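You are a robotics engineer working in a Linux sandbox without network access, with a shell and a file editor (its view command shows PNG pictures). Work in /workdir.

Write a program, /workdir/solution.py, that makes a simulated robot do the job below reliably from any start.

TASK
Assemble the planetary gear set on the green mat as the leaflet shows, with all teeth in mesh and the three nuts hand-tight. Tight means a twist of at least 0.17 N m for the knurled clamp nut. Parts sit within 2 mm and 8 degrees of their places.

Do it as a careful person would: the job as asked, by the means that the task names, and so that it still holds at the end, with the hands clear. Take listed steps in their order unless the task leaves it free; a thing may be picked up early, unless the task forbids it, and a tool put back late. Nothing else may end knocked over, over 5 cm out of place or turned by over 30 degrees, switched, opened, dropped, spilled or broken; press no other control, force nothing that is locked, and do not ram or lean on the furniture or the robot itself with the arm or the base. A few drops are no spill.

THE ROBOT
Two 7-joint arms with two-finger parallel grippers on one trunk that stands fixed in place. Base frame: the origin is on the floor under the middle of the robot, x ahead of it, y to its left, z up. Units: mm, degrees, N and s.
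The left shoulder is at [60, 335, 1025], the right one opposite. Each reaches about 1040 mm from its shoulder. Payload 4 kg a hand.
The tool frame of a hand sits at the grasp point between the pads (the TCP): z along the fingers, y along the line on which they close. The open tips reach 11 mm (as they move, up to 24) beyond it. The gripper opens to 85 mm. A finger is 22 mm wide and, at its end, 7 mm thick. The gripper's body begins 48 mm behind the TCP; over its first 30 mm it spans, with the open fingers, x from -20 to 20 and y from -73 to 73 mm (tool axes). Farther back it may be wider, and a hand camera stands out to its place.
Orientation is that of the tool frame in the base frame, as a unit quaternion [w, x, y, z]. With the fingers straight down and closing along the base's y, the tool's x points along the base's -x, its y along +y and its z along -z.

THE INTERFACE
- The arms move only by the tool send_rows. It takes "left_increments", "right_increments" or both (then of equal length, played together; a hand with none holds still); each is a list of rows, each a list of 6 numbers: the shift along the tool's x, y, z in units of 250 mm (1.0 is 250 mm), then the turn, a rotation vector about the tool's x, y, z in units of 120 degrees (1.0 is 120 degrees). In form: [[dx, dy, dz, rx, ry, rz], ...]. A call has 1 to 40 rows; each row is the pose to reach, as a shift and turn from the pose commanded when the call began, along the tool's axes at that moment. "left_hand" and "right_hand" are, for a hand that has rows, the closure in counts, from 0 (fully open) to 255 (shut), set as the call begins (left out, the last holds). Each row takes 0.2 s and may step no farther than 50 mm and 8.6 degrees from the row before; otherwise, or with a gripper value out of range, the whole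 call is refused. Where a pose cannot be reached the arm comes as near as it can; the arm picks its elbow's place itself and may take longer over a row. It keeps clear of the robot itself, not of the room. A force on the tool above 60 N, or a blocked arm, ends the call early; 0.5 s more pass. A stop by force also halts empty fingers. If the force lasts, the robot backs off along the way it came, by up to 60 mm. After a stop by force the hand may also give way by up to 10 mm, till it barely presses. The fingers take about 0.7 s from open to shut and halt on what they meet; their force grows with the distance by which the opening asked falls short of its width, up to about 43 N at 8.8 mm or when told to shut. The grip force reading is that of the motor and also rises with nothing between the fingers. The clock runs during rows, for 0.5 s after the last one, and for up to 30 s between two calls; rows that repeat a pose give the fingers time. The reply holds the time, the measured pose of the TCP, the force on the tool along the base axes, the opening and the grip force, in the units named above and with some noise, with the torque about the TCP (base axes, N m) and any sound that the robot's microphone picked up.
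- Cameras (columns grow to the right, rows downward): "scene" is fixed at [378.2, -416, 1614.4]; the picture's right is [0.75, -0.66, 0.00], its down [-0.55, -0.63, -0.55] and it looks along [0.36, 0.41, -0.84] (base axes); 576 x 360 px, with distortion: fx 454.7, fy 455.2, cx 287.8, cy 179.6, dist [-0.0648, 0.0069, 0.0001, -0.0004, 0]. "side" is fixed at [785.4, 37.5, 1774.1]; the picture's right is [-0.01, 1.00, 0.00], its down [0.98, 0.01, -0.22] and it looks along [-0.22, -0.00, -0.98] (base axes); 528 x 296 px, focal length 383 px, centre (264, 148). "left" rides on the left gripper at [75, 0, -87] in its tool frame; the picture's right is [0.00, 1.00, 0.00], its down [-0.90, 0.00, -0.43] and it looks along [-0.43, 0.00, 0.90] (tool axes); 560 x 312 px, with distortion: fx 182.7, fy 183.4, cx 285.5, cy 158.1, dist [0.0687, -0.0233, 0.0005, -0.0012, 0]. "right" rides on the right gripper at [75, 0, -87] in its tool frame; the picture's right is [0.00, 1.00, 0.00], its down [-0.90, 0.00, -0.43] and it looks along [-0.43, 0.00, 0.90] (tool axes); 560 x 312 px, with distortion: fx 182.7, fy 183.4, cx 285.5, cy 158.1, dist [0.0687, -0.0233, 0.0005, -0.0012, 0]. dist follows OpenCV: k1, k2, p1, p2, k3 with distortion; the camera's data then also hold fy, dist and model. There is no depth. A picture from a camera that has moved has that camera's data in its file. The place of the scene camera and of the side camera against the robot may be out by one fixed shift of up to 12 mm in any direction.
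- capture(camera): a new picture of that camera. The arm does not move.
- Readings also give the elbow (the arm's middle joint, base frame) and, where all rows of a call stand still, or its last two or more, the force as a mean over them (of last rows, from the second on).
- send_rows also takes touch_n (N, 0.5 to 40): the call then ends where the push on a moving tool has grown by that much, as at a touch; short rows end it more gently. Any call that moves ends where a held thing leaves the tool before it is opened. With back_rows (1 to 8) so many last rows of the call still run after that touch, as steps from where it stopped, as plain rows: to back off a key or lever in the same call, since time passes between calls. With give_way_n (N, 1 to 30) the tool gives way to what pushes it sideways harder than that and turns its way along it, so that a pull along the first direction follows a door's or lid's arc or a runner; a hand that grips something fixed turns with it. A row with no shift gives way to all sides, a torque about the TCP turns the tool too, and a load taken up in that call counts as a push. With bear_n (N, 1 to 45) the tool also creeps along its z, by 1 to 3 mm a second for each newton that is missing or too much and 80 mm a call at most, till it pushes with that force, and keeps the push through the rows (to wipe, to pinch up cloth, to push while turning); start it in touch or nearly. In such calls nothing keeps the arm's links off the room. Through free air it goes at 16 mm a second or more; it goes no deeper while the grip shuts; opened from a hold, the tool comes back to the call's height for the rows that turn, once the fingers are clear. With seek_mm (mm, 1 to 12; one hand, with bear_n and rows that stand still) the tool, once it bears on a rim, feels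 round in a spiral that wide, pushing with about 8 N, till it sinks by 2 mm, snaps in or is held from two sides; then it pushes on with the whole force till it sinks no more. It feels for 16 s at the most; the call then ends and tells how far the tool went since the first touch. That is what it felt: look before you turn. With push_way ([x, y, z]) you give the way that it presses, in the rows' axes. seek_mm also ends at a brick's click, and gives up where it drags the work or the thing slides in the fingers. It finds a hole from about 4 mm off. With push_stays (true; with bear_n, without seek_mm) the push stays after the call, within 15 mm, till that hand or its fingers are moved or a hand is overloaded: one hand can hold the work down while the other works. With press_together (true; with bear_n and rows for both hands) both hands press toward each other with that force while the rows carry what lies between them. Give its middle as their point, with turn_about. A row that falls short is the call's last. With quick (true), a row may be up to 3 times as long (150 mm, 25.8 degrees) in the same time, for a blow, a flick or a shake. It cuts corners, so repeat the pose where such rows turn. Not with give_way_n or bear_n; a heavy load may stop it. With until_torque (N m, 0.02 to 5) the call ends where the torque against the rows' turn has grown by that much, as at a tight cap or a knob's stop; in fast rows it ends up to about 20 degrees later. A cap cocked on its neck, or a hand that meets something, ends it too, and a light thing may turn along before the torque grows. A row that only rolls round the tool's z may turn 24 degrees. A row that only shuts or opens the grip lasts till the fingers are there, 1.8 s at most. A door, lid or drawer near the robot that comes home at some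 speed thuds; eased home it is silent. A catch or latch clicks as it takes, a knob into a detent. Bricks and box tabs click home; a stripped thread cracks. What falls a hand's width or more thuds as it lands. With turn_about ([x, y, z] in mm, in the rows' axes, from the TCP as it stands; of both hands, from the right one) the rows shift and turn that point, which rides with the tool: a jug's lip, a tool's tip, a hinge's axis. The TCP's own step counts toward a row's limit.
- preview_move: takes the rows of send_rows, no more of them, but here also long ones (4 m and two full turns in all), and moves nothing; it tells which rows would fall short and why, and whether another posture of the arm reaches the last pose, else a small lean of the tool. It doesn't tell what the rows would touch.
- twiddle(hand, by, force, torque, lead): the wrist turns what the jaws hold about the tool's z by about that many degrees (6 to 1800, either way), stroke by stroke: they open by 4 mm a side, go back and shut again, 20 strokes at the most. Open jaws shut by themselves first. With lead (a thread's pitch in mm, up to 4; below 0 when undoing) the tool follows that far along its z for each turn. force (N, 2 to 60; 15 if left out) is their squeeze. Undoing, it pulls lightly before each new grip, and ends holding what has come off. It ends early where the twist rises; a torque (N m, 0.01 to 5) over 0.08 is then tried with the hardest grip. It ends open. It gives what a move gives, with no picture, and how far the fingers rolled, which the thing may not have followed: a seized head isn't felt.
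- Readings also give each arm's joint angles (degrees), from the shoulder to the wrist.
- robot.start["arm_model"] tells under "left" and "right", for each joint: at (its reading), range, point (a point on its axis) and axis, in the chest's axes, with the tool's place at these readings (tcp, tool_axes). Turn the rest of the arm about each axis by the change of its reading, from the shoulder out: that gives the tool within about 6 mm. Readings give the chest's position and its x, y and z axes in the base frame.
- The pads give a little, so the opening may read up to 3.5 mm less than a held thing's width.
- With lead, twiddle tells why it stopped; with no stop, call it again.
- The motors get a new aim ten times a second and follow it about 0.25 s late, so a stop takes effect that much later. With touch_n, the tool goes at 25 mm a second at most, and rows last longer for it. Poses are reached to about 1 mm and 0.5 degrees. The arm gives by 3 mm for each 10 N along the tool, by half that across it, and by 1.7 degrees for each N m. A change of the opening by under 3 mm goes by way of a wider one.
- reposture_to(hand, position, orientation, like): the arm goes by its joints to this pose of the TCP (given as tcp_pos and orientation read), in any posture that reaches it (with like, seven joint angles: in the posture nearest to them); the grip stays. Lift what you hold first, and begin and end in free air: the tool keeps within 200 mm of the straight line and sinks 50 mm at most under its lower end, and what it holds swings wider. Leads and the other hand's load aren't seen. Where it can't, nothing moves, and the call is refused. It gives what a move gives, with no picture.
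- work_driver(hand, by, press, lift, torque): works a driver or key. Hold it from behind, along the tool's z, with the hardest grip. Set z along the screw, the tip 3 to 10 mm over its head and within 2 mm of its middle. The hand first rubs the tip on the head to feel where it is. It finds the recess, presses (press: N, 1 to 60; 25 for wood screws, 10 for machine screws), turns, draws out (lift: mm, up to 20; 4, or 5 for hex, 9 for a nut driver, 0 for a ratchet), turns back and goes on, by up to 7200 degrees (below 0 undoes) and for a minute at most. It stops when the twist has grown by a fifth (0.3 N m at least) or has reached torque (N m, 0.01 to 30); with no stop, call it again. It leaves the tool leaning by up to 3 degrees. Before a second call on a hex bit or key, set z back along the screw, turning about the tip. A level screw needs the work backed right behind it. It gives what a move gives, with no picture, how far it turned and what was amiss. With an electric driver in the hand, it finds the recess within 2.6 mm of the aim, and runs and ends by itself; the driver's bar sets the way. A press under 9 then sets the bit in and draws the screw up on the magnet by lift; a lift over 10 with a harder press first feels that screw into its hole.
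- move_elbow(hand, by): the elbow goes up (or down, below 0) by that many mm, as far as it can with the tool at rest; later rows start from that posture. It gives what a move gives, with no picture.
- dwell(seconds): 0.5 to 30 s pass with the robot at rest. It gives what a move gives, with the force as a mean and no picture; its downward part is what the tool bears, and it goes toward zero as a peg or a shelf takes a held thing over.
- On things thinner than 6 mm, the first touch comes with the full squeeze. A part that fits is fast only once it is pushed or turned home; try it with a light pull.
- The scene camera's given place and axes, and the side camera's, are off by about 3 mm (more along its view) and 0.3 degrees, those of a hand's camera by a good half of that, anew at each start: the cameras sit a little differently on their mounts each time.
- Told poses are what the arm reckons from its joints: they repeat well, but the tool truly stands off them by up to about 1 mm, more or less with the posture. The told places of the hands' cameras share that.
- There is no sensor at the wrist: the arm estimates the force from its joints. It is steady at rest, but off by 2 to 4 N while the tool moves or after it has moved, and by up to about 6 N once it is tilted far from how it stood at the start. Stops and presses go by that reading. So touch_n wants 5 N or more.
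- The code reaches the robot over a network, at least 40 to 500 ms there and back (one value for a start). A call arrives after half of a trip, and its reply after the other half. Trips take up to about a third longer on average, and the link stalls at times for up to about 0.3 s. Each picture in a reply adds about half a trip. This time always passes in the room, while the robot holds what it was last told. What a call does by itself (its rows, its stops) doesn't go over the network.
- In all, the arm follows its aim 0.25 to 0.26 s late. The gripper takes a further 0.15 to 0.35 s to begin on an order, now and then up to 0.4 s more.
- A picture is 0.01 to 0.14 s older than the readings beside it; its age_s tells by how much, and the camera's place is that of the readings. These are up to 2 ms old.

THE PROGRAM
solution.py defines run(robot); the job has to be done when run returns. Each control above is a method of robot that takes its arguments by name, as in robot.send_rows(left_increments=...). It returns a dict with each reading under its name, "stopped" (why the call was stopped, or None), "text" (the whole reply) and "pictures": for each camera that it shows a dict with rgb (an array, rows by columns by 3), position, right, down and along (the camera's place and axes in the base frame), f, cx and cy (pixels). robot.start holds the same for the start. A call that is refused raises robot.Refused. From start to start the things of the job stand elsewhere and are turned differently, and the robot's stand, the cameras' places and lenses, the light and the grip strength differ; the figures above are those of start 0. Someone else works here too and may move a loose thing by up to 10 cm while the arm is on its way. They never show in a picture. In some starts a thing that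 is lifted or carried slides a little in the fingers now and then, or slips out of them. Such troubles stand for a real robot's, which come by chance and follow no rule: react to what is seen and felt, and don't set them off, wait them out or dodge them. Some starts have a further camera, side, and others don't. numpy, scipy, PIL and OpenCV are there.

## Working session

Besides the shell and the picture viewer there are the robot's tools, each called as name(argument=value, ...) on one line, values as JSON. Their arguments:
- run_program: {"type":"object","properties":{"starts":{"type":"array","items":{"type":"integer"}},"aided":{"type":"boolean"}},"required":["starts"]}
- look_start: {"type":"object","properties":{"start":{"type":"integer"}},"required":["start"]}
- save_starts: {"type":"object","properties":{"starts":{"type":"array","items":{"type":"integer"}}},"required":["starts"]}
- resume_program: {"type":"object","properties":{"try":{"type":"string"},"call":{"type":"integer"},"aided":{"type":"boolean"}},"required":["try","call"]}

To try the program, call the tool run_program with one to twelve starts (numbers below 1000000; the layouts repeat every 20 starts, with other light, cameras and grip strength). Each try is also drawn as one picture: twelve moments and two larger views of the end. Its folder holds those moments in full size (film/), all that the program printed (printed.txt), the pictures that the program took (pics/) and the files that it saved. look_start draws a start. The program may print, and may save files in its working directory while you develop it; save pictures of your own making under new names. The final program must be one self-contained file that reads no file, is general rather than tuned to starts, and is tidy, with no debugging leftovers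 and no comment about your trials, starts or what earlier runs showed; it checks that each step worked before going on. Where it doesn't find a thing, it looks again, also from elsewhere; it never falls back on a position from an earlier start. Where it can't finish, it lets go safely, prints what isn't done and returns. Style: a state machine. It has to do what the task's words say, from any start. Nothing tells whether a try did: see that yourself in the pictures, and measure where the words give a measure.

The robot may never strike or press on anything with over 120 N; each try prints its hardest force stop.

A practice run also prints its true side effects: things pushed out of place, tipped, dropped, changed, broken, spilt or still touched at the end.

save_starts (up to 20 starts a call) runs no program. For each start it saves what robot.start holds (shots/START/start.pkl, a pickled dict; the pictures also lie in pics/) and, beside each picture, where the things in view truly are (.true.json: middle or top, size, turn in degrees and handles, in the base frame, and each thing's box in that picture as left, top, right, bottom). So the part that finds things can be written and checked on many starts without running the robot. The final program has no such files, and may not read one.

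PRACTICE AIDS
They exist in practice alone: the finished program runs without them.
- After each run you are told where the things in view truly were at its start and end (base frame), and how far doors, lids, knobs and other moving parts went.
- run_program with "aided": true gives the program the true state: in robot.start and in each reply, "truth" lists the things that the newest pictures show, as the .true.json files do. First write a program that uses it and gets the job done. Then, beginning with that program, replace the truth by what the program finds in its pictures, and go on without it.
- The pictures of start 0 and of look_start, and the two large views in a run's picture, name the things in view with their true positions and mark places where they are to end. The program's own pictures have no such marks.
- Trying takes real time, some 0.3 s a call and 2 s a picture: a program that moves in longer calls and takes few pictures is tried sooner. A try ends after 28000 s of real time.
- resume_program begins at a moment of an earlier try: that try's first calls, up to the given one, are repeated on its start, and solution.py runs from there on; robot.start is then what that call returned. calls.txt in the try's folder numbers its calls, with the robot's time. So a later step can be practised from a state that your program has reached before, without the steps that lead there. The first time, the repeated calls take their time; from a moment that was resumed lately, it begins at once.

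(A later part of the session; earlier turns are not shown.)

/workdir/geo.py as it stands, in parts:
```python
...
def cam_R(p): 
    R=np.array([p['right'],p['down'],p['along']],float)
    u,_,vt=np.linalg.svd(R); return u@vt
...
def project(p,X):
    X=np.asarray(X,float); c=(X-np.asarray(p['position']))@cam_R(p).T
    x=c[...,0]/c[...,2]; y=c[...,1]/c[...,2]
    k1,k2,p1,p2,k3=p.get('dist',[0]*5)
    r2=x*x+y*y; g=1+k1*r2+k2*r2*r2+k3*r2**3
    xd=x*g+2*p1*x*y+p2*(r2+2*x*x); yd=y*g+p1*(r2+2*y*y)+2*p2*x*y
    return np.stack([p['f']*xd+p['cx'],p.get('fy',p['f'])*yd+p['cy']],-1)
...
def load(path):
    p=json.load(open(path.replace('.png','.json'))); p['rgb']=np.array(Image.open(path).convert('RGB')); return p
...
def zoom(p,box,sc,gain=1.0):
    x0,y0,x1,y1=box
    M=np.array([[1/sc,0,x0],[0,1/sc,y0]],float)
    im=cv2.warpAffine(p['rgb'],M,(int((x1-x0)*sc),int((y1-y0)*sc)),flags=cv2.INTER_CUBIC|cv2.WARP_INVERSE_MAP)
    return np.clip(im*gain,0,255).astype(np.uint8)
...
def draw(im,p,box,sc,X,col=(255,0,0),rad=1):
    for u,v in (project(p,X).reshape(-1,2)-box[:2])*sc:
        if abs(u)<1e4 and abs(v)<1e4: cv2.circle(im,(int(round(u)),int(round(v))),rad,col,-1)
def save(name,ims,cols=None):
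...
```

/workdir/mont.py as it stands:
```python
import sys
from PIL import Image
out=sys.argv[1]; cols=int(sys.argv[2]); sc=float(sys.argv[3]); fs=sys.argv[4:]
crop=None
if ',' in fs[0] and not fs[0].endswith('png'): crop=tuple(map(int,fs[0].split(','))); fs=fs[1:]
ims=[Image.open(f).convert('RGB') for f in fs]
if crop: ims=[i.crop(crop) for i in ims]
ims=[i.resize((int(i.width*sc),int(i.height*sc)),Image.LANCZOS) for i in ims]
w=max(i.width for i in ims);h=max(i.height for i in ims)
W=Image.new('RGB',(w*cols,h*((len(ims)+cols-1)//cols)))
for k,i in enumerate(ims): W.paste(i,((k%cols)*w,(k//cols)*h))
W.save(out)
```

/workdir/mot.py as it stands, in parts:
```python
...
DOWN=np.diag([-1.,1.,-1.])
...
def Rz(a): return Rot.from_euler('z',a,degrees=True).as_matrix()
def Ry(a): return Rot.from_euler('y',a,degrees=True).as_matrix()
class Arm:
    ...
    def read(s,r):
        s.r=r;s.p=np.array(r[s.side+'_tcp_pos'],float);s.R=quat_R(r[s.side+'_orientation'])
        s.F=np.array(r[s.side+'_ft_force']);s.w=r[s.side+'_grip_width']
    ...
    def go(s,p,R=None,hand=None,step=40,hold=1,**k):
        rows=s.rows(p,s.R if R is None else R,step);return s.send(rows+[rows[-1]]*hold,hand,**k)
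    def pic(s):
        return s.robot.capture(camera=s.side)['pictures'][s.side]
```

View /workdir/v/a.png

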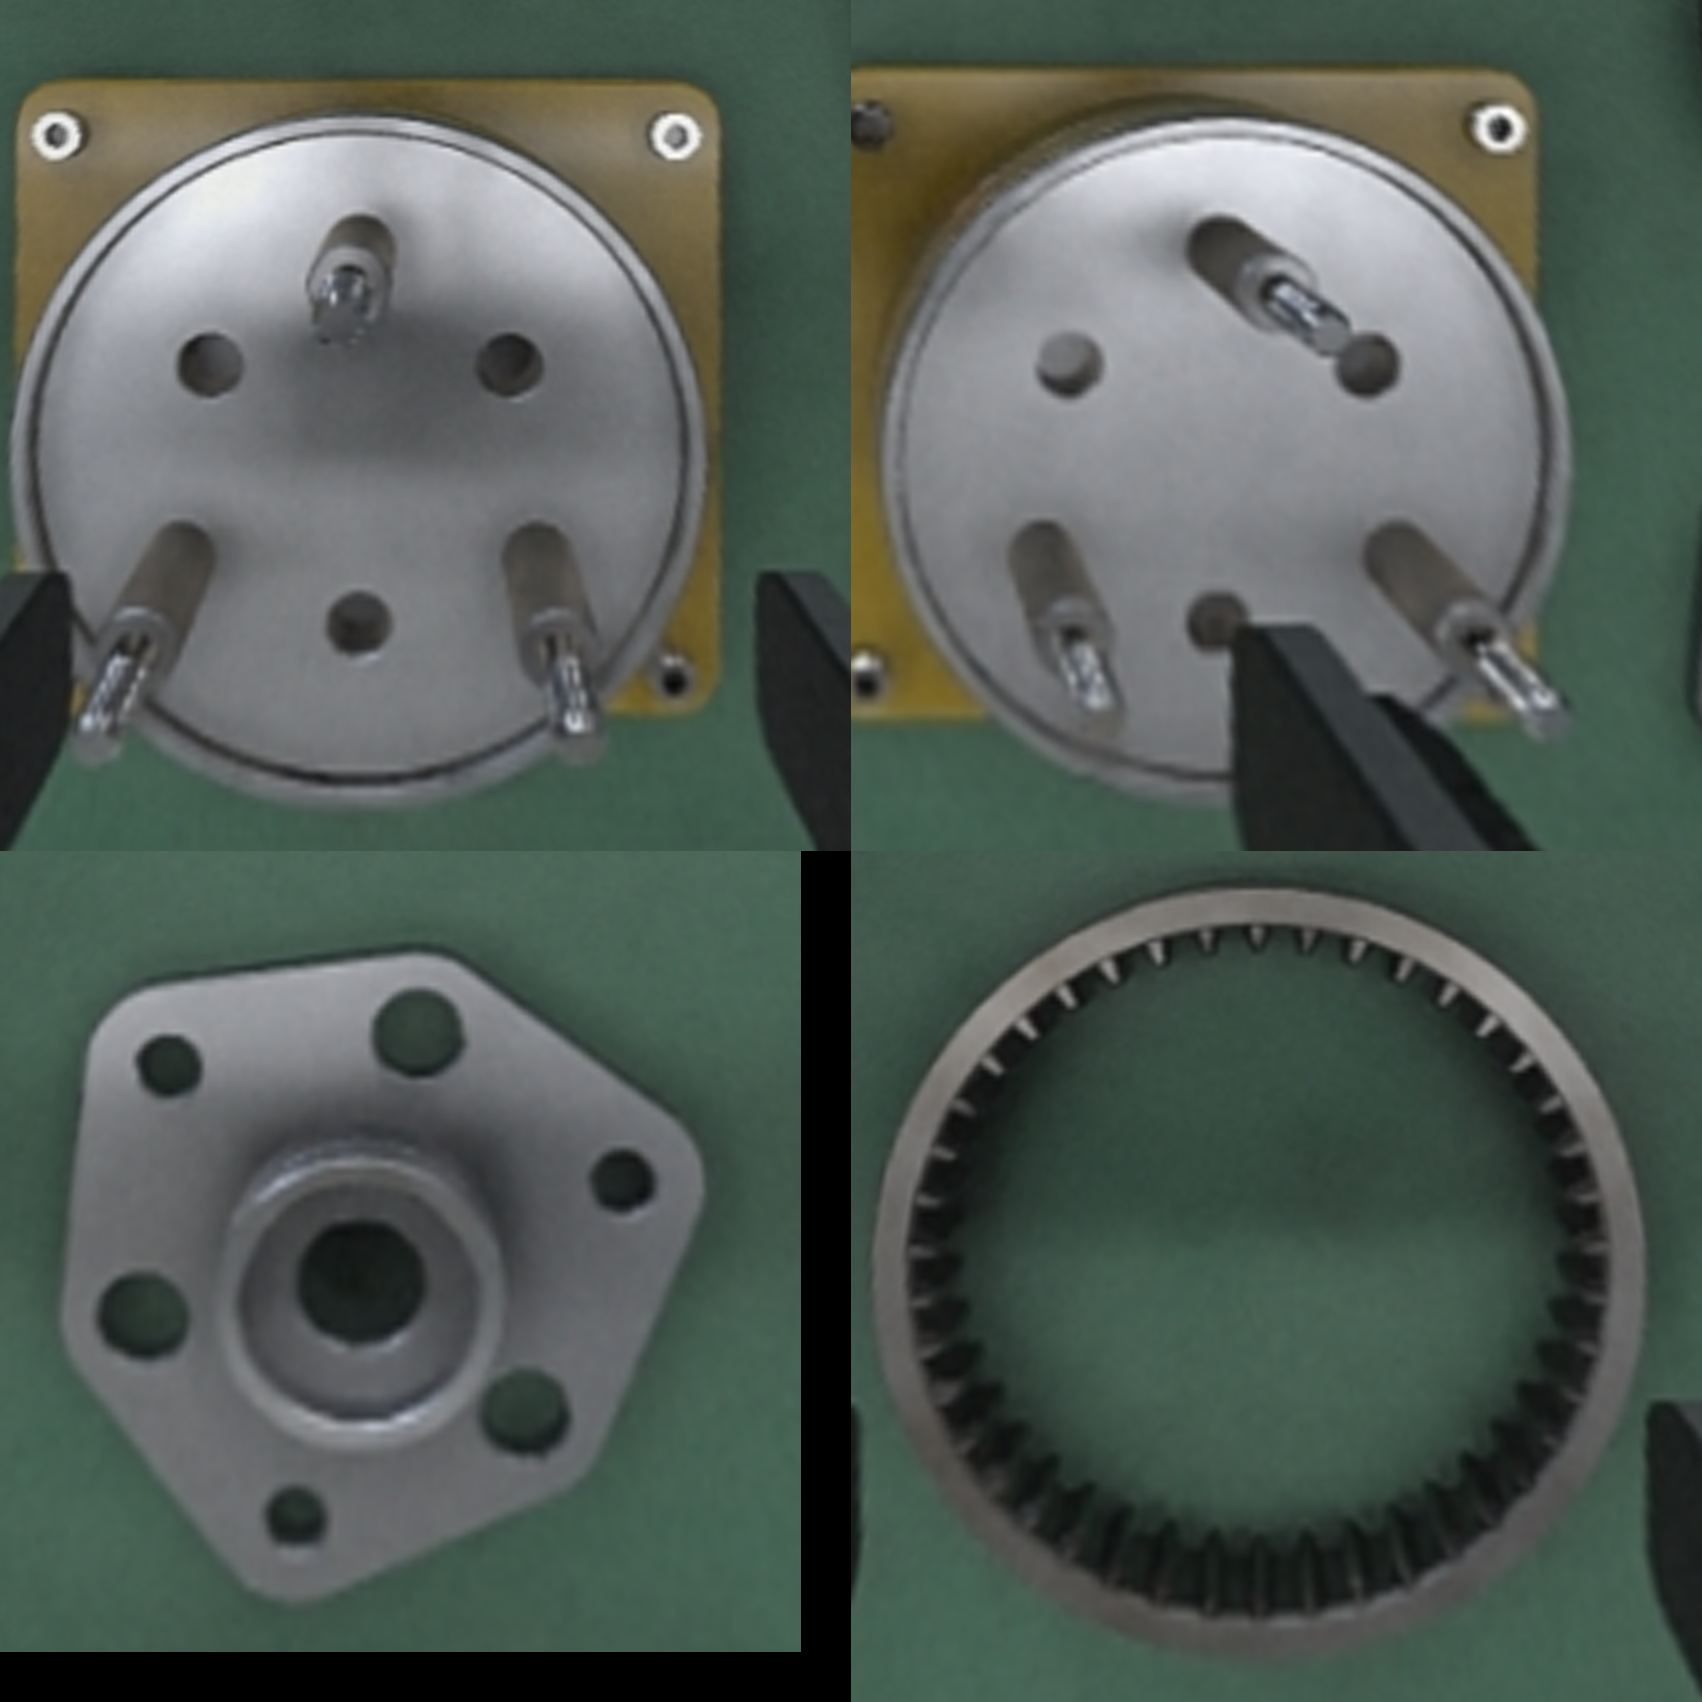

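```bash
cd /workdir; cat mot.py > solution.py; cat >> solution.py <<'EOF'
np.set_printoptions(precision=2,suppress=True)
def err(A,p,R): return np.r_[A.p-p,Rot.from_matrix(A.R@R.T).as_rotvec(degrees=True)]
def fine(A,p,R,n=2,**k):
    for i in range(n):
        A.go(p,R,**k); print('  ',A.side,i,p,err(A,np.array(p,float),R),A.r[A.side+'_joint angles'],A.F)
def run(robot):
    L=Arm(robot,'left');R=Arm(robot,'right')
    R.go([520,-400,950],DOWN)
    for A in (L,R):
        A.go([700,40,900],DOWN)
        fine(A,[705,40,850],DOWN,4)
        r=robot.dwell(seconds=1.0);A.read(r);print(A.p)
        A.pic()
        for a in (60,120,180,240):
            fine(A,[705,40,850],Rz(a)@DOWN,2);A.pic()
        print(A.r['text'])
        fine(A,[705,40,850],Rz(120)@DOWN,1)
        fine(A,[705,40,850],DOWN,2);A.pic()
        if A is L:
            A.go([600,300,950],DOWN);A.go([520,400,950],DOWN)
    # finger tips
    R.go([560,-200,800],DOWN)
    for h in (0,60,120,160,190,215,240,255):
        fine(R,[560,-200,765],DOWN,1,hand=h,hold=5)
        R.pic()
        r=R.go([560,-200,735],DOWN,step=2,touch_n=6)
        print('tip',h,R.w,R.p,R.F,r['stopped'])
        r=robot.dwell(seconds=0.5);R.read(r);print('    ',R.p,R.F)
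    R.go([560,-200,850],DOWN,hand=0)
    # low views
    T=Ry(-35)@DOWN
    for t in ([676,-188,742],[785,-248,738],[695,-95,755]):
        cam=np.array(t)+np.array([-105,0,95.]); 
        p=cam-T@np.array([75,0,-87.])
        R.go(p+[0,0,40],T);R.go(p,T);R.pic();R.go(p+[0,0,40],T)
    R.go([700,-150,850],DOWN)
    for t in ([676,-188,742],[785,-248,738],[695,-95,765]):
        R.go(np.array(t)+[60,0,45],DOWN);R.pic();R.go(np.array(t)+[0,0,45],DOWN);R.pic();R.go(np.array(t)+[0,0,80],DOWN)
    R.go([520,-400,950],DOWN)
    for t in ([680,401,750],[777,379,742],[766,208,738],[705,40,770]):
        cam=np.array(t)+np.array([-105,0,95.]); 
        p=cam-T@np.array([75,0,-87.])
        L.go(p+[0,0,60],T);L.go(p,T);L.pic();L.go(p+[0,0,60],T)
EOF
```

```text
(no output)
```

run_program(starts=[0])

```text
start 0: the program ran to its end; ended at 198 s after 128 calls; force stops 0; side effects: none; picture: runs/004_start0/film.png
truly, at the start (base frame, mm): toothed ring gear middle [620.0, 225.0, 737.0], turned -128.0 degrees; planet pin middle [645.0, -95.0, 755.0], turned 137.0 degrees; bronze planet bush middle [581.0, -43.0, 742.0], turned -151.0 degrees; planet gear middle [676.0, -188.0, 742.0], turned 94.0 degrees; planet pin middle [695.0, -95.0, 755.0], turned -13.0 degrees; bronze planet bush middle [693.0, -313.0, 742.0], turned 144.0 degrees; planet gear middle [670.0, -257.0, 742.0], turned -11.0 degrees; planet pin middle [745.0, -95.0, 755.0], turned 85.0 degrees; bronze planet bush middle [543.0, 36.0, 742.0], turned -176.0 degrees; planet gear middle [757.0, -185.0, 742.0], turned 154.0 degrees; sun gear shaft middle [680.0, 401.0, 757.0], turned 67.0 degrees; carrier top plate middle [766.0, 208.0, 739.0], turned -164.0 degrees; sun shaft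 bearing middle [785.0, -248.0, 736.0], turned -161.0 degrees; knurled clamp nut middle [614.0, 355.0, 743.0], turned -14.0 degrees; knurled clamp nut middle [851.0, 331.0, 743.0], turned 10.0 degrees; knurled clamp nut middle [777.0, 379.0, 743.0], turned 31.0 degrees
truly, at the end (base frame, mm): toothed ring gear middle [620.0, 225.0, 737.0], turned -128.0 degrees; planet pin middle [645.0, -95.0, 755.0], turned 137.0 degrees; bronze planet bush middle [581.0, -43.0, 742.0], turned -151.0 degrees; planet gear middle [676.0, -188.0, 742.0], turned 94.0 degrees; planet pin middle [695.0, -95.0, 755.0], turned -13.0 degrees; bronze planet bush middle [693.0, -313.0, 742.0], turned 144.0 degrees; planet gear middle [670.0, -257.0, 742.0], turned -11.0 degrees; planet pin middle [745.0, -95.0, 755.0], turned 85.0 degrees; bronze planet bush middle [543.0, 36.0, 742.0], turned -176.0 degrees; planet gear middle [757.0, -185.0, 742.0], turned 154.0 degrees; sun gear shaft middle [680.0, 401.0, 757.0], turned 67.0 degrees; carrier top plate middle [766.0, 208.0, 739.0], turned -164.0 degrees; sun shaft bearing middle [785.0, -248.0, 736.0], turned -161.0 degrees; knurled clamp nut middle [614.0, 355.0, 743.0], turned -14.0 degrees; knurled clamp nut middle [851.0, 331.0, 743.0], turned 10.0 degrees; knurled clamp nut middle [777.0, 379.0, 743.0], turned 31.0 degrees
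t hand): the force on the tool changed by as much as was asked; the commanded pose now lies on the row's line, as far along as the tool got
     [ 560.  -199.5  748.3] [-0.2 -0.9  1.6]
   right 0 [560, -200, 765] [-0.2  -0.4  -0.5   0.34  0.34  0.  ] [8.3, 48.0, -9.6, 91.0, 10.2, 42.0, 157.5] [ 0.5 -0.9  0.6]
tip 120 45.1 [ 559.9 -199.8  752.3] [ 1.  -1.6  1.6] stopped in row 9 (right hand): the force on the tool changed by as much as was asked; the commanded pose now lies on the row's line, as far along as the tool got
     [ 560.1 -199.8  752.3] [ 1.2 -1.2  1.1]
   right 0 [560, -200, 765] [ 0.2  -0.6  -0.6   0.   -0.11  0.  ] [8.5, 47.9, -9.7, 91.2, 10.8, 41.7, 156.8] [ 1.1 -0.2 -0.1]
tip 160 31.4 [ 560.  -200.7  753.9] [ 0.8 -0.5  1.7] stopped in row 8 (right hand): the force on the tool changed by as much as was asked; the commanded pose now lies on the row's line, as far along as the tool got
     [ 560.1 -200.6  753.9] [ 1.  -0.6  1.2]
   right 0 [560, -200, 765] [-0.6   0.9  -0.5   0.   -0.11  0.  ] [8.5, 47.9, -10.0, 91.3, 11.2, 41.7, 156.3] [ 0.5 -0.6 -0.1]
tip 190 21.1 [ 559.8 -200.   754.6] [-0.1 -0.1  2.3] stopped in row 8 (right hand): the force on the tool changed by as much as was asked; the commanded pose now lies on the row's line, as far along as the tool got
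     [ 560.  -199.9  754.7] [ 0.  -0.1  1.8]
   right 0 [560, -200, 765] [-0.3   0.1  -0.1   0.34  0.23  0.  ] [7.8, 48.1, -10.7, 90.9, 11.2, 42.3, 156.6] [ 1.   0.1 -0.4]
tip 215 13.1 [ 560.4 -199.9  754.9] [ 0.9 -0.1  1.5] stopped in row 8 (right hand): the force on the tool changed by as much as was asked; the commanded pose now lies on the row's line, as far along as the tool got
     [ 560.5 -199.9  754.9] [ 1.2 -0.1  1.3]
   right 0 [560, -200, 765] [-0.5  -0.1   0.   -0.11  0.23 -0.11] [8.1, 48.1, -10.6, 90.9, 11.8, 42.4, 155.9] [0.6 0.6 0.2]
tip 240 4.8 [ 560.1 -199.6  754.7] [ 0.1 -0.3  2.1] stopped in row 8 (right hand): the force on the tool changed by as much as was asked; the commanded pose now lies on the row's line, as far along as the tool got
     [ 560.2 -199.6  754.7] [ 0.3 -0.5  1.7]
   right 0 [560, -200, 765] [-0.4  -0.7  -0.3   0.23 -0.23  0.34] [7.5, 47.9, -11.2, 91.5, 12.3, 41.5, 156.2] [-0.1 -0.5  0.6]
tip 255 0.0 [ 559.7 -200.4  754.6] [ 0.1 -1.2  2.9] stopped in row 8 (right hand): the force on the tool changed by as much as was asked; the commanded pose now lies on the row's line, as far along as the tool got
     [ 559.7 -200.4  754.6] [ 0.2 -1.3  2.4]
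```

```bash
cd /workdir; cut -c1-150 runs/004_start0/printed.txt | grep -v -E "chest|elbow|ft_|grip_w|finger_f|orientation|tcp_pos" | head -50; python3 mont.py v/a.png 4 1.7 160,50,410,260 $(ls runs/004_start0/pics/*.png | grep -v 000_ | head -12)
```

```text
   left 0 [705, 40, 850] [ 0.1   0.5   0.2   0.   -0.11  0.  ] [19.1, 71.1, -30.5, 23.3, 28.8, 88.5, 149.3] [ 0.2 -1.3  0.4]
   left 1 [705, 40, 850] [ 0.    0.4   0.1   0.   -0.11 -0.11] [19.1, 71.0, -30.5, 23.4, 28.8, 88.5, 149.3] [ 0.3 -0.2  0.3]
   left 2 [705, 40, 850] [-1.   -0.8  -1.8   0.    0.46  0.34] [19.4, 71.8, -30.5, 22.0, 28.6, 89.4, 149.4] [ 0.3 -0.6 -0.2]
   left 3 [705, 40, 850] [ 1.2   1.    1.6   0.   -0.11 -0.11] [19.3, 71.3, -30.4, 22.4, 28.7, 89.1, 149.8] [0.1 0.5 0.1]
[706.1  40.5 851.4]
   left 0 [705, 40, 850] [-0.2  -0.7  -0.2   0.04  0.16 -0.1 ] [20.4, 70.8, -23.6, 22.4, 22.3, 88.6, 90.9] [-0.5 -0.5 -0.2]
   left 1 [705, 40, 850] [-0.5   0.4   0.2  -0.24 -0.27 -0.25] [19.8, 69.9, -23.8, 24.6, 22.2, 87.0, 90.6] [-0.3  1.7 -0.7]
   left 0 [705, 40, 850] [ 0.4  -0.1   0.2   0.06  0.1   0.25] [21.4, 70.3, -16.4, 22.4, 15.4, 88.2, 32.1] [ 0.2 -0.6  0.1]
   left 1 [705, 40, 850] [0.4  0.   0.1  0.06 0.1  0.16] [21.4, 70.3, -16.4, 22.5, 15.4, 88.2, 32.2] [-0.4 -0.7  0.4]
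   left 0 [705, 40, 850] [-0.1   0.4  -0.3   0.    0.11 -0.11] [22.5, 69.6, -9.3, 23.2, 8.7, 87.5, -26.0] [-0.3 -1.1  0.9]
   left 1 [705, 40, 850] [-0.3   0.5  -0.3   0.    0.11 -0.23] [22.5, 69.6, -9.3, 23.2, 8.7, 87.5, -25.9] [ 0.4 -0.6  0.5]
   left 0 [705, 40, 850] [ 0.1  -0.6   0.8   0.03 -0.51  0.1 ] [23.4, 68.6, -4.6, 24.9, 4.6, 86.1, -85.4] [-0.3 -1.4  1.1]
   left 1 [705, 40, 850] [-0.4   0.2  -0.2  -0.02  0.26  0.1 ] [23.2, 69.5, -4.8, 23.1, 4.3, 87.7, -85.1] [-0.6 -1.   0.6]
time_s: 29.4
right_joint angles: [-44.8, 40.6, -62.6, 89.6, 37.2, 72.8, 156.2]
left joints allow a turn about the tool's z of: [270.0, -90.0]
   left 0 [705, 40, 850] [ 0.5  -0.3   0.1   0.26 -0.02  0.25] [21.6, 70.4, -16.2, 22.2, 15.4, 88.3, 32.2] [-0.6  0.5  0.6]
   left 0 [705, 40, 850] [-0.5   0.5  -0.6  -0.23 -0.11 -0.34] [19.2, 70.6, -28.2, 24.2, 26.4, 87.7, 150.1] [-0.3  0.4  0.1]
   left 1 [705, 40, 850] [ 0.1  -0.4   0.2  -0.11 -0.11  0.11] [19.4, 70.8, -28.1, 23.3, 26.3, 88.2, 149.7] [ 0.5  0.  -0.2]
   right 0 [705, 40, 850] [-17.8  -24.4   42.9    0.34  -0.57   0.23] [28.0, 75.7, -45.6, 3.5, 45.0, 101.3, 149.7] [ 1.  -0.5  0.8]
   right 1 [705, 40, 850] [-16.6  -20.6   35.4    0.34  -0.69   0.23] [29.0, 77.0, -45.3, 1.1, 45.1, 101.5, 150.5] [ 0.5 -0.8  0.5]
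   right 2 [705, 40, 850] [-14.5  -16.7   25.8    0.46  -0.92   0.11] [29.1, 77.7, -45.1, 1.3, 45.0, 100.4, 150.2] [1.4 0.2 0.9]
   right 3 [705, 40, 850] [-13.6  -15.    22.1    0.46  -1.03   0.11] [29.2, 78.0, -45.1, 1.1, 45.0, 100.0, 150.2] [ 1.  -0.4  1.8]
[691.3  25.  872. ]
   right 0 [705, 40, 850] [-12.4  -11.9   16.     1.05  -0.89 -44.94] [29.2, 78.3, -44.7, 1.8, 44.6, 99.0, 164.7] [ 0.2 -0.6  1.7]
   right 1 [705, 40, 850] [-11.6  -10.4   11.9    1.06  -1.14 -35.87] [29.4, 78.5, -29.7, 1.4, 29.7, 98.8, 174.1] [ 0.7 -0.6  1.5]
   right 0 [705, 40, 850] [-11.1  -10.4   11.5    1.72  -0.1  -94.34] [29.2, 78.5, -29.9, 1.4, 29.5, 98.7, 175.7] [ 1.1 -0.7  1.6]
   right 1 [705, 40, 850] [-11.1  -10.3   11.7    1.72  -0.1  -93.87] [29.1, 78.4, -29.9, 1.6, 29.5, 98.6, 176.1] [ 1.2 -0.8  1.2]
   right 0 [705, 40, 850] [ -11.1   -10.3    11.6     1.9     0.95 -153.86] [29.1, 78.5, -29.9, 1.6, 29.5, 98.6, 176.1] [ 1.2 -0.8  1.2]
   right 1 [705, 40, 850] [ -11.1   -10.3    11.6     1.9     0.95 -153.86] [29.1, 78.5, -29.9, 1.6, 29.5, 98.6, 176.1] [ 1.1 -0.7  1.2]
   right 0 [705, 40, 850] [-10.4   -8.4    8.    -1.32  -1.67 103.66] [29.7, 78.5, -8.5, 1.1, 8.9, 98.7, 133.9] [-0.3  0.1  1.3]
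   right 1 [705, 40, 850] [-9.6  -8.3   5.8  -1.4  -1.81 79.86] [30.0, 78.3, 5.9, 1.5, -4.9, 98.5, 110.2] [ 0.9 -0.6  0.5]
time_s: 71.6
right_joint angles: [30.0, 78.3, 5.9, 1.5, -4.9, 98.5, 110.2]
right hand out of reach, approached as far as the arm can: row 4 (row 4: joint 4 at its end (1 is at the shoulder); short by 3.0 mm and 8.0 degrees)
right joints allow a turn about the tool's z of: [280.0, -60.0]
   right 0 [705, 40, 850] [ -8.3   -6.     3.     2.46   0.09 -99.37] [29.8, 78.3, 27.3, 1.1, -27.7, 98.6, 171.3] [ 0.9 -0.6  0.6]
   right 0 [705, 40, 850] [-7.9  -6.6   2.7   1.15 -1.73 17.49] [29.9, 77.9, 27.2, 2.3, -27.6, 97.9, 168.5] [ 0.8 -0.4  0.8]
   right 1 [705, 40, 850] [-7.9  -5.9   1.8   1.26 -1.84 14.36] [30.0, 78.1, 27.3, 2.0, -27.5, 98.0, 165.2] [ 0.6 -0.4  0.6]
   right 0 [560, -200, 765] [-0.4  -0.5  -0.3   0.11  0.34 -0.23] [10.3, 47.7, -6.5, 91.0, 7.0, 42.0, 159.9] [-0.6  0.2  0.5]
tip 0 85.1 [ 560.3 -199.4  741.6] [ 0.1 -0.3  1.3] stopped in row 15 (right hand): the force on the tool changed by as much as was asked; the commande
     [ 560.3 -199.4  741.6] [-0.1  0.1  0.9]
   right 0 [560, -200, 765] [-0.4  -0.2  -0.4  -0.11 -0.11  0.  ] [9.1, 47.8, -8.8, 91.4, 10.0, 41.5, 157.4] [ 0.1 -1.  -0.4]
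tip 60 65.3 [ 560.  -199.6  748.3] [-0.3 -0.9  2. ] stopped in row 11 (right hand): the force on the tool changed by as much as was asked; the command
     [ 560.  -199.5  748.3] [-0.2 -0.9  1.6]
   right 0 [560, -200, 765] [-0.2  -0.4  -0.5   0.34  0.34  0.  ] [8.3, 48.0, -9.6, 91.0, 10.2, 42.0, 157.5] [ 0.5 -0.9  0.6]
tip 120 45.1 [ 559.9 -199.8  752.3] [ 1.  -1.6  1.6] stopped in row 9 (right hand): the force on the tool changed by as much as was asked; the command
     [ 560.1 -199.8  752.3] [ 1.2 -1.2  1.1]
   right 0 [560, -200, 765] [ 0.2  -0.6  -0.6   0.   -0.11  0.  ] [8.5, 47.9, -9.7, 91.2, 10.8, 41.7, 156.8] [ 1.1 -0.2 -0.1]
tip 160 31.4 [ 560.  -200.7  753.9] [ 0.8 -0.5  1.7] stopped in row 8 (right hand): the force on the tool changed by as much as was asked; the command
```

View /workdir/v/a.png

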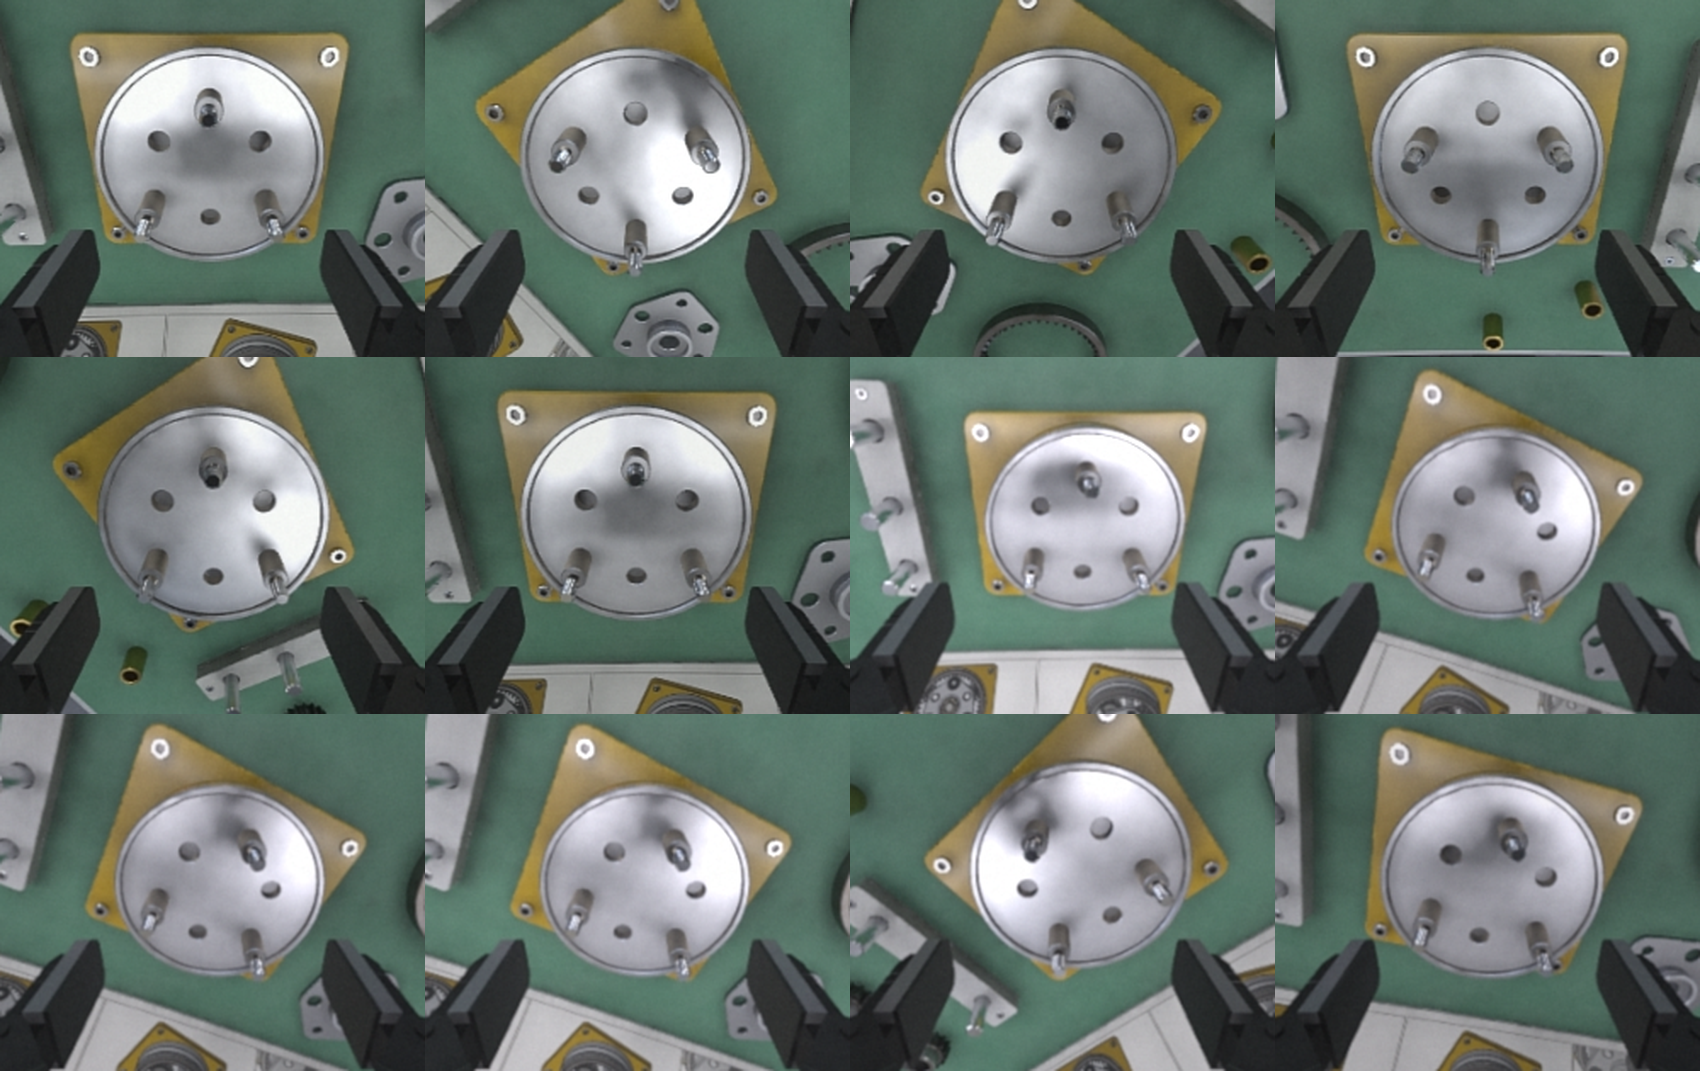

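```bash
cd /workdir; python3 - <<'EOF'
from geo import *
import glob
fs=[f for f in sorted(glob.glob('runs/004_start0/pics/*.png')) if '000_' not in f]
for i,f in enumerate(fs): print(i,f[-13:],load(f)['position'],end='; ')
P=[load(f) for f in fs]
def z(i,t,h=45,sc=5,g=1.4):
    u,v=project(P[i],t); return zoom(P[i],(u-h,v-h,u+h,v+h),sc,g)
ims=[z(20,[676,-188,742]),z(21,[785,-248,738]),z(22,[695,-95,755]),z(23,[676,-188,742]),z(24,[676,-188,742]),z(25,[785,-248,738]),z(26,[785,-248,738]),z(28,[695,-95,755]),z(29,[680,401,755]),z(30,[777,379,742],g=2.5),z(31,[766,208,738],75,3),z(32,[705,40,770],90,2.5)]
save('v/a.png',ims,4)
EOF
cat > kin.py <<'EOF'
import numpy as np, pickle
from scipy.spatial.transform import Rotation as Rot
from scipy.optimize import least_squares, minimize
S=pickle.load(open('shots/0/start.pkl','rb'))
def fk(side,q):
    m=S['arm_model'][side]; R=np.eye(3); t=np.zeros(3)
    for a,p,ax,qq in zip(m['at'],m['point'],m['axis'],q):
        p=np.array(p); Rj=Rot.from_rotvec(np.array(ax)/np.linalg.norm(ax)*np.radians(qq-a)).as_matrix()
        t=t+R@(p-Rj@p); R=R@Rj
    return R@np.array(m['tcp'])+t+S['chest position'], R@np.array(m['tool_axes']).T
def ik(side,p,R,q0=None):
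    m=S['arm_model'][side]; q0=np.array(m['at'] if q0 is None else q0,float); lo,hi=np.array(m['range']).T
    def f(q):
        P,Q=fk(side,q); return np.r_[P-p,300*Rot.from_matrix(Q@R.T).as_rotvec(),0.01*(q-q0)]
    r=least_squares(f,q0,bounds=(lo,hi)); return r.x,np.linalg.norm(r.fun[:6])
EOF
python3 - <<'EOF'
from kin import *
from mot import *
np.set_printoptions(precision=1,suppress=True)
print()
print(fk('left',[19.1, 71.1, -30.5, 23.3, 28.8, 88.5, 149.3])[0],fk('right',[29.2, 78.0, -45.1, 1.1, 45.0, 100.0, 150.2])[0])
for side,p in [('left',[725,5.4,835]),('left',[725,74.6,835]),('left',[738.75,40,830]),('right',[738.75,40,840]),('right',[688,69,840]),('right',[705,40,860]),('right',[921,-231,755]),('left',[904,341,765])]:
    sh=np.array([60,335 if side=='left' else -335]); a=np.degrees(np.arctan2(p[1]-sh[1],p[0]-sh[0]))
    out=[]
    for t in (0,3,5,8,10,12,15,20,25,30,35):
        q,e=ik(side,np.array(p,float),Rz(a)@Ry(-t)@DOWN,[19.1, 71.1, -10.5, 33.3, 8.8, 88.5, 149.3]); out.append(f'{t}:{q[3]:.0f}/{e:.0f}')
    print(side,p,round(a),' '.join(out))
EOF
```

```text
0 /010_left.png [631.5, 39.9, 938.5]; 1 /014_left.png [667.1, -24.7, 937.3]; 2 /017_left.png [743.9, -25.8, 937.3]; 3 /021_left.png [780.5, 39.6, 936.4]; 4 /025_left.png [743.1, 104.6, 936.6]; 5 /030_left.png [630.6, 39.4, 937.3]; 6 041_right.png [615.4, 23.7, 958.7]; 7 045_right.png [623.6, -2.2, 947.8]; 8 049_right.png [625.5, -5.1, 947.0]; 9 052_right.png [625.4, -5.1, 946.9]; 10 056_right.png [635.6, 80.0, 941.5]; 11 061_right.png [622.8, 13.2, 936.5]; 12 065_right.png [485.9, -200.5, 852.8]; 13 070_right.png [485.1, -200.2, 852.1]; 14 075_right.png [485.8, -201.1, 852.4]; 15 080_right.png [485.9, -200.6, 852.2]; 16 085_right.png [485.1, -199.2, 852.4]; 17 090_right.png [485.9, -200.5, 853.1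]; 18 095_right.png [485.7, -200.0, 853.0]; 19 100_right.png [485.0, -201.8, 852.5]; 20 107_right.png [571.7, -188.7, 836.9]; 21 112_right.png [680.4, -248.5, 833.5]; 22 116_right.png [590.7, -95.2, 850.7]; 23 121_right.png [661.8, -187.7, 873.8]; 24 123_right.png [601.0, -187.1, 874.8]; 25 127_right.png [709.8, -226.8, 883.5]; 26 129_right.png [711.3, -249.0, 870.7]; 27 132_right.png [680.2, -106.4, 898.0]; 28 135_right.png [620.9, -95.5, 898.3]; 29 /140_left.png [575.3, 401.3, 845.4]; 30 /145_left.png [672.9, 379.4, 839.1]; 31 /149_left.png [661.4, 208.2, 833.3]; 32 /154_left.png [599.4, 40.3, 864.7]; 
[705.   40.9 849.9] [691.7  25.1 872.8]
left [725, 5.4, 835] -26 0:7/12 3:8/1 5:20/0 8:32/0 10:38/0 12:42/0 15:49/0 20:58/0 25:66/0 30:74/0 35:80/0
left [725, 74.6, 835] -21 0:21/0 3:32/0 5:38/0 8:45/0 10:49/0 12:53/0 15:59/0 20:67/0 25:74/0 30:81/0 35:87/0
left [738.75, 40, 830] -23 0:7/10 3:11/0 5:23/0 8:33/0 10:39/0 12:44/0 15:50/0 20:59/0 25:67/0 30:74/0 35:81/0
right [738.75, 40, 840] 29 0:6/35 3:7/23 5:7/16 8:7/5 10:14/0 12:24/0 15:34/0 20:47/0 25:56/0 30:64/0 35:71/0
right [688, 69, 840] 33 0:7/15 3:7/4 5:16/0 8:29/0 10:35/0 12:40/0 15:47/0 20:57/0 25:65/0 30:72/0 35:79/0
right [705, 40, 860] 30 0:7/17 3:7/6 5:12/0 8:27/0 10:33/0 12:39/0 15:46/0 20:56/0 25:64/0 30:72/0 35:78/0
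right [921, -231, 755] 7 0:4/93 3:4/82 5:4/75 8:5/63 10:5/56 12:5/49 15:5/38 20:6/20 25:7/2 30:29/0 35:41/0
left [904, 341, 765] 0 0:4/78 3:5/67 5:5/59 8:5/48 10:5/41 12:6/33 15:6/22 20:7/4 25:28/0 30:41/0 35:50/0
```

View /workdir/v/a.png

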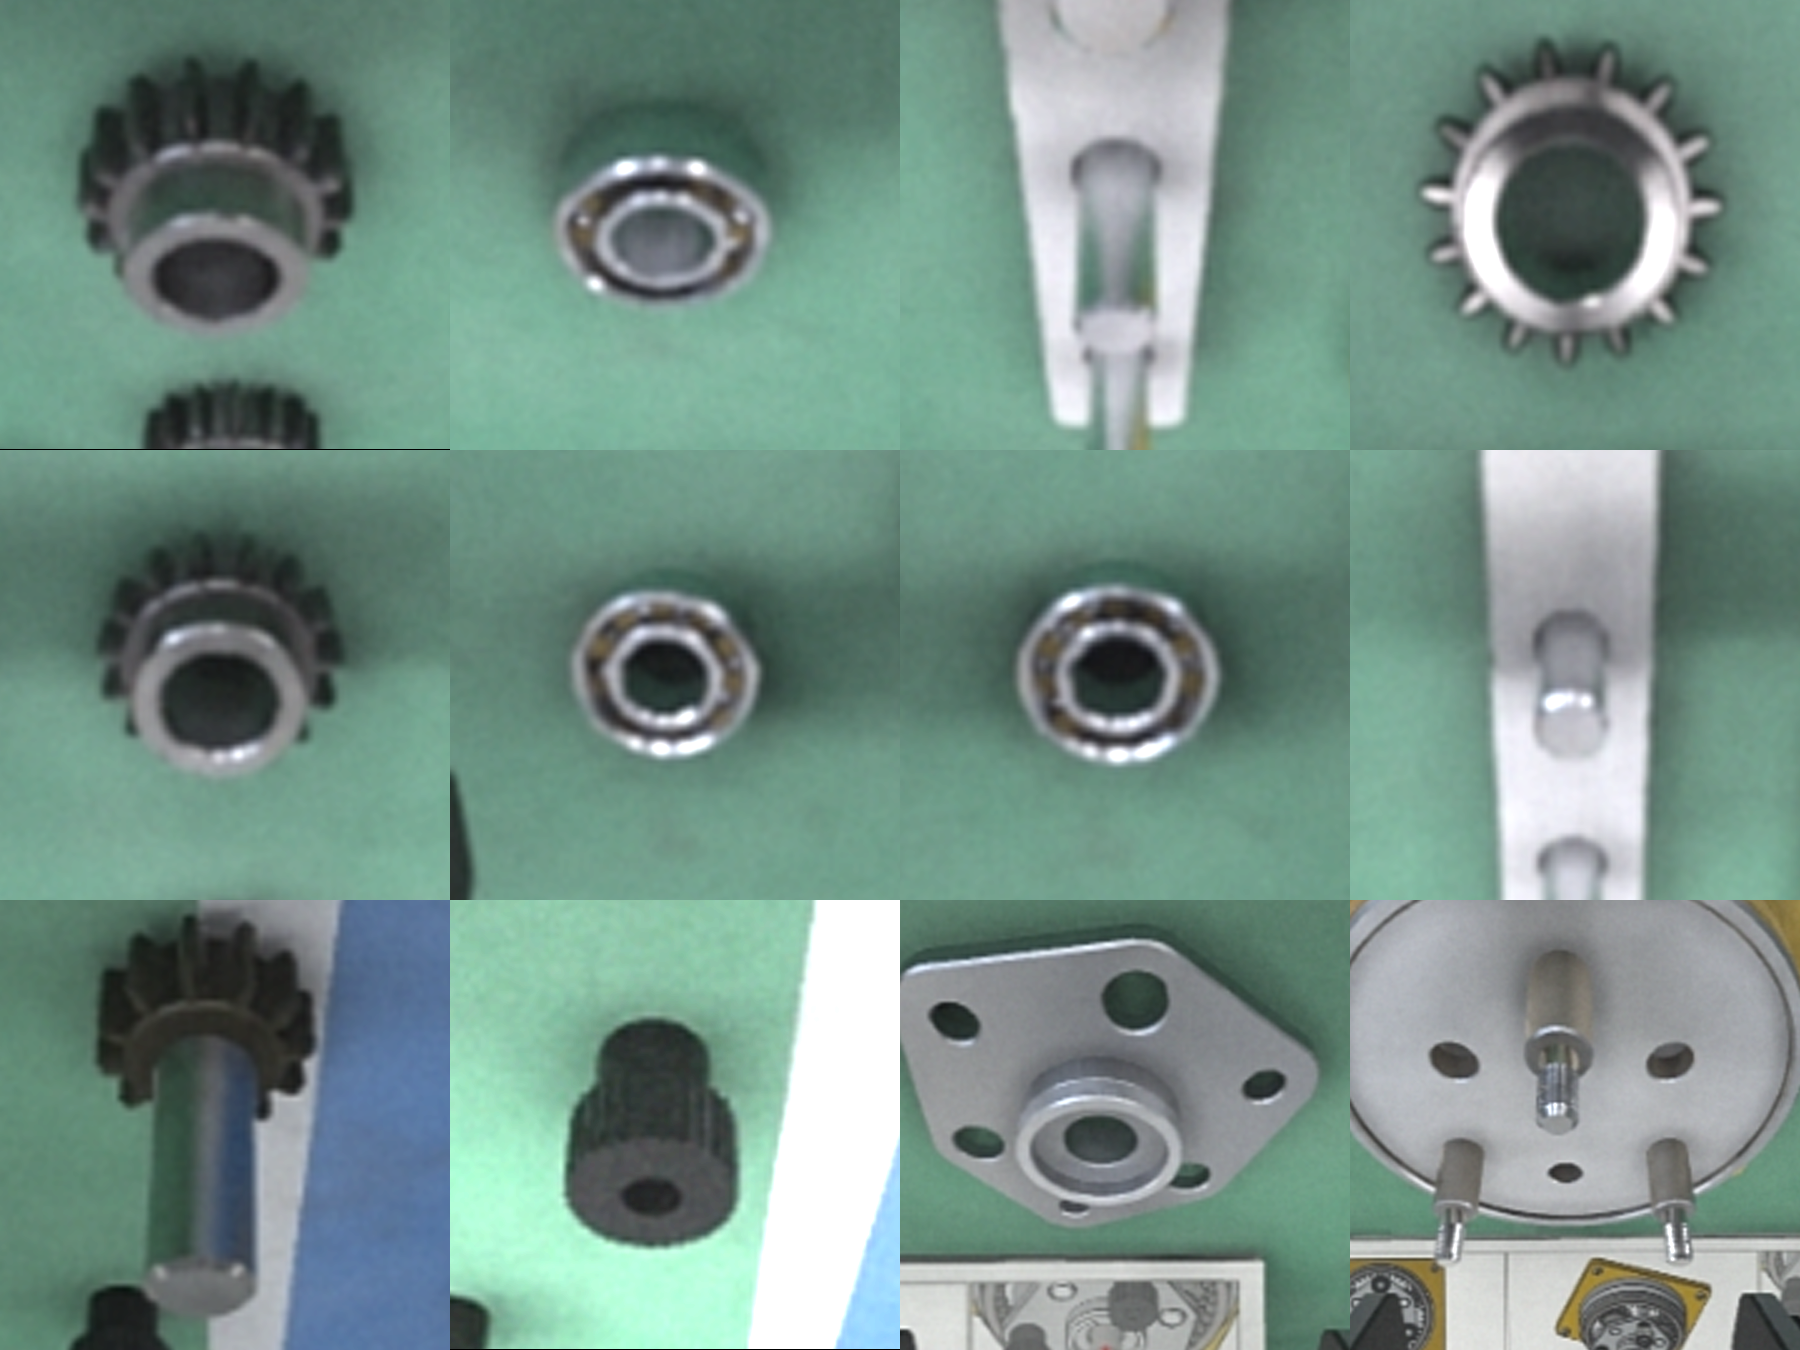

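```bash
cd /workdir; cat > fit0.py <<'EOF'
from geo import *
import glob,sys
from scipy.optimize import least_squares
from scipy.ndimage import map_coordinates, gaussian_filter
from scipy.spatial.transform import Rotation as Rot
np.set_printoptions(precision=2,suppress=True,linewidth=150)
fs=[f for f in sorted(glob.glob('runs/004_start0/pics/*.png')) if '000_' not in f]
def corr(p,x):
    R=cam_R(p); q=dict(p); q['position']=np.array(p['position'])+x[:3]@R
    R2=Rot.from_rotvec(np.radians(x[3:6])).as_matrix().T@R; q['right'],q['down'],q['along']=R2; return q
def edges(p,X,X2,rng,mode):
    uv=project(p,X); t=project(p,X2)-uv; t/=np.linalg.norm(t,axis=1,keepdims=True); n=np.c_[t[:,1],-t[:,0]]
    s=np.arange(-rng,rng+.01,.1); S=uv[:,None]+n[:,None]*s[None,:,None]
    g=p['g']; v=np.stack([map_coordinates(g[...,c],[S[...,1],S[...,0]],order=3,prefilter=False) for c in range(3)],-1)
    if mode=='edge': sc=np.linalg.norm(np.gradient(v,axis=1),axis=2)*10
    else: sc=np.gradient(np.gradient(v.mean(2),axis=1),axis=1)*100
    k=sc.argmax(1); ok=(k>0)&(k<len(s)-1)&(sc.max(1)>8)
    return uv+n*s[k][:,None],n,ok
G0=dict(cx=705,cy=40,z=765.5,yaw=0,rh=6.2,R=33.75,rl=63,hl=1.5,ro=67.5,ho=3,sx=60,sy=68,sz=-19.5,sr=5,bx=72,by=80,bz=-25)
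def model(G,e=0):
    out=[]; a=np.linspace(0,2*np.pi,24,endpoint=False)+e/6; A=np.linspace(0,2*np.pi,120,endpoint=False)+e/60
    C=lambda x,y,z,r,a:np.c_[x+r*np.cos(a),y+r*np.sin(a),np.full(len(a),z)]
    out.append((np.vstack([C(G['R']*np.cos(t),G['R']*np.sin(t),0,G['rh'],a) for t in np.radians([0,120,240])]),'edge'))
    out.append((C(0,0,G['hl'],G['rl'],A),'line'))
    out.append((C(0,0,G['ho'],G['ro'],A),'edge'))
    out.append((np.vstack([C(i*G['sx'],j*G['sy'],G['sz'],G['sr'],a) for i in(-1,1) for j in(-1,1)]),'edge'))
    t=np.linspace(-60,60,30)+e; o=np.ones(30)
    out.append((np.vstack([np.c_[i*G['bx']*o,t,G['bz']*o] for i in(-1,1)]+[np.c_[t,i*G['by']*o,G['bz']*o] for i in(-1,1)]),'edge'))
    Rm=Rot.from_euler('z',G['yaw'],degrees=True).as_matrix()
    return [(X@Rm.T+[G['cx'],G['cy'],G['z']],m) for X,m in out]
for sel,x0 in ((fs[:6],np.array([2.4,0,0,0,0,0.])),(fs[6:12],np.zeros(6))):
    P=[load(f) for f in sel]
    for p in P: p['g']=gaussian_filter(p['rgb'].astype(float),(.5,.5,0))
    G=dict(G0); keys=list(G); x=x0
    for it,rng in enumerate([4,3,2.5,2,1.5,1.2,1,1]):
        obs=[[edges(corr(p,x),X,X2,rng,m) for (X,m),(X2,_) in zip(model(G),model(G,.1))] for p in P]
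        free=keys[:4] if it<3 else keys
        def f(v):
            H=dict(G); H.update(zip(free,v[6:])); M=model(H); r=[]
            for p,ob in zip(P,obs):
                q=corr(p,v[:6])
                for (X,_),(e,n,ok) in zip(M,ob): r.append(((project(q,X)-e)*n).sum(1)[ok])
            return np.concatenate(r+[[v[2]*3],(H['R']-33.75)*np.ones(1)*100])
        r=least_squares(f,np.r_[x,[G[k] for k in free]],loss='cauchy',f_scale=.3); x=r.x[:6]; G.update(zip(free,r.x[6:]))
    print(x,{k:round(float(v),2) for k,v in G.items()},np.median(abs(r.fun)))
    M=model(G)
    for p,ob in zip(P,obs):
        def f(v):
            q=corr(p,x); return np.concatenate([((project(q,X+v)-e)*n).sum(1)[ok] for (X,_),(e,n,ok) in zip(M,ob)])
        print('   per view shift',least_squares(f,np.zeros(3),loss='cauchy',f_scale=.3).x)
    ims=[]
    for p in P[:2]:
        box=np.array((190,60,380,220)); im=zoom(p,box,5)
        for X,_ in M: draw(im,corr(p,x),box,5,X)
        ims.append(im)
    save('v/a.png',ims)
EOF
python3 fit0.py
```

```text
[  2.12 -14.42  32.44  -0.41  -0.19   0.54] {'cx': 705.79, 'cy': 38.69, 'z': 730.56, 'yaw': -0.69, 'rh': 6.41, 'R': 33.75, 'rl': 62.83, 'hl': 2.21, 'ro': 65.85, 'ho': 4.88, 'sx': 59.76, 'sy': 68.03, 'sz': -19.44, 'sr': 4.93, 'bx': 71.5, 'by': 79.38, 'bz': -23.33} 0.18438283835802083
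   per view shift [ 0.07 -0.   -0.15]
   per view shift [0.02 0.   0.04]
   per view shift [ 0.06 -0.23  0.13]
   per view shift [-0.13  0.1  -0.08]
   per view shift [0.01 0.   0.12]
   per view shift [-0.03  0.05 -0.02]
[-0.54  1.08  0.02 -0.51  0.35 -1.11] {'cx': 705.6, 'cy': 39.97, 'z': 764.92, 'yaw': 1.11, 'rh': 6.28, 'R': 33.75, 'rl': 62.7, 'hl': 2.51, 'ro': 65.92, 'ho': 5.0, 'sx': 59.57, 'sy': 67.89, 'sz': -18.84, 'sr': 5.16, 'bx': 71.59, 'by': 79.29, 'bz': -23.08} 0.1947503509544468
   per view shift [-0.   -0.03  0.33]
   per view shift [-0.11  0.02  0.22]
   per view shift [ 0.06  0.01 -0.09]
   per view shift [-0.02  0.01 -0.12]
   per view shift [-0.02  0.02 -0.  ]
   per view shift [ 0.05 -0.04 -0.19]
```

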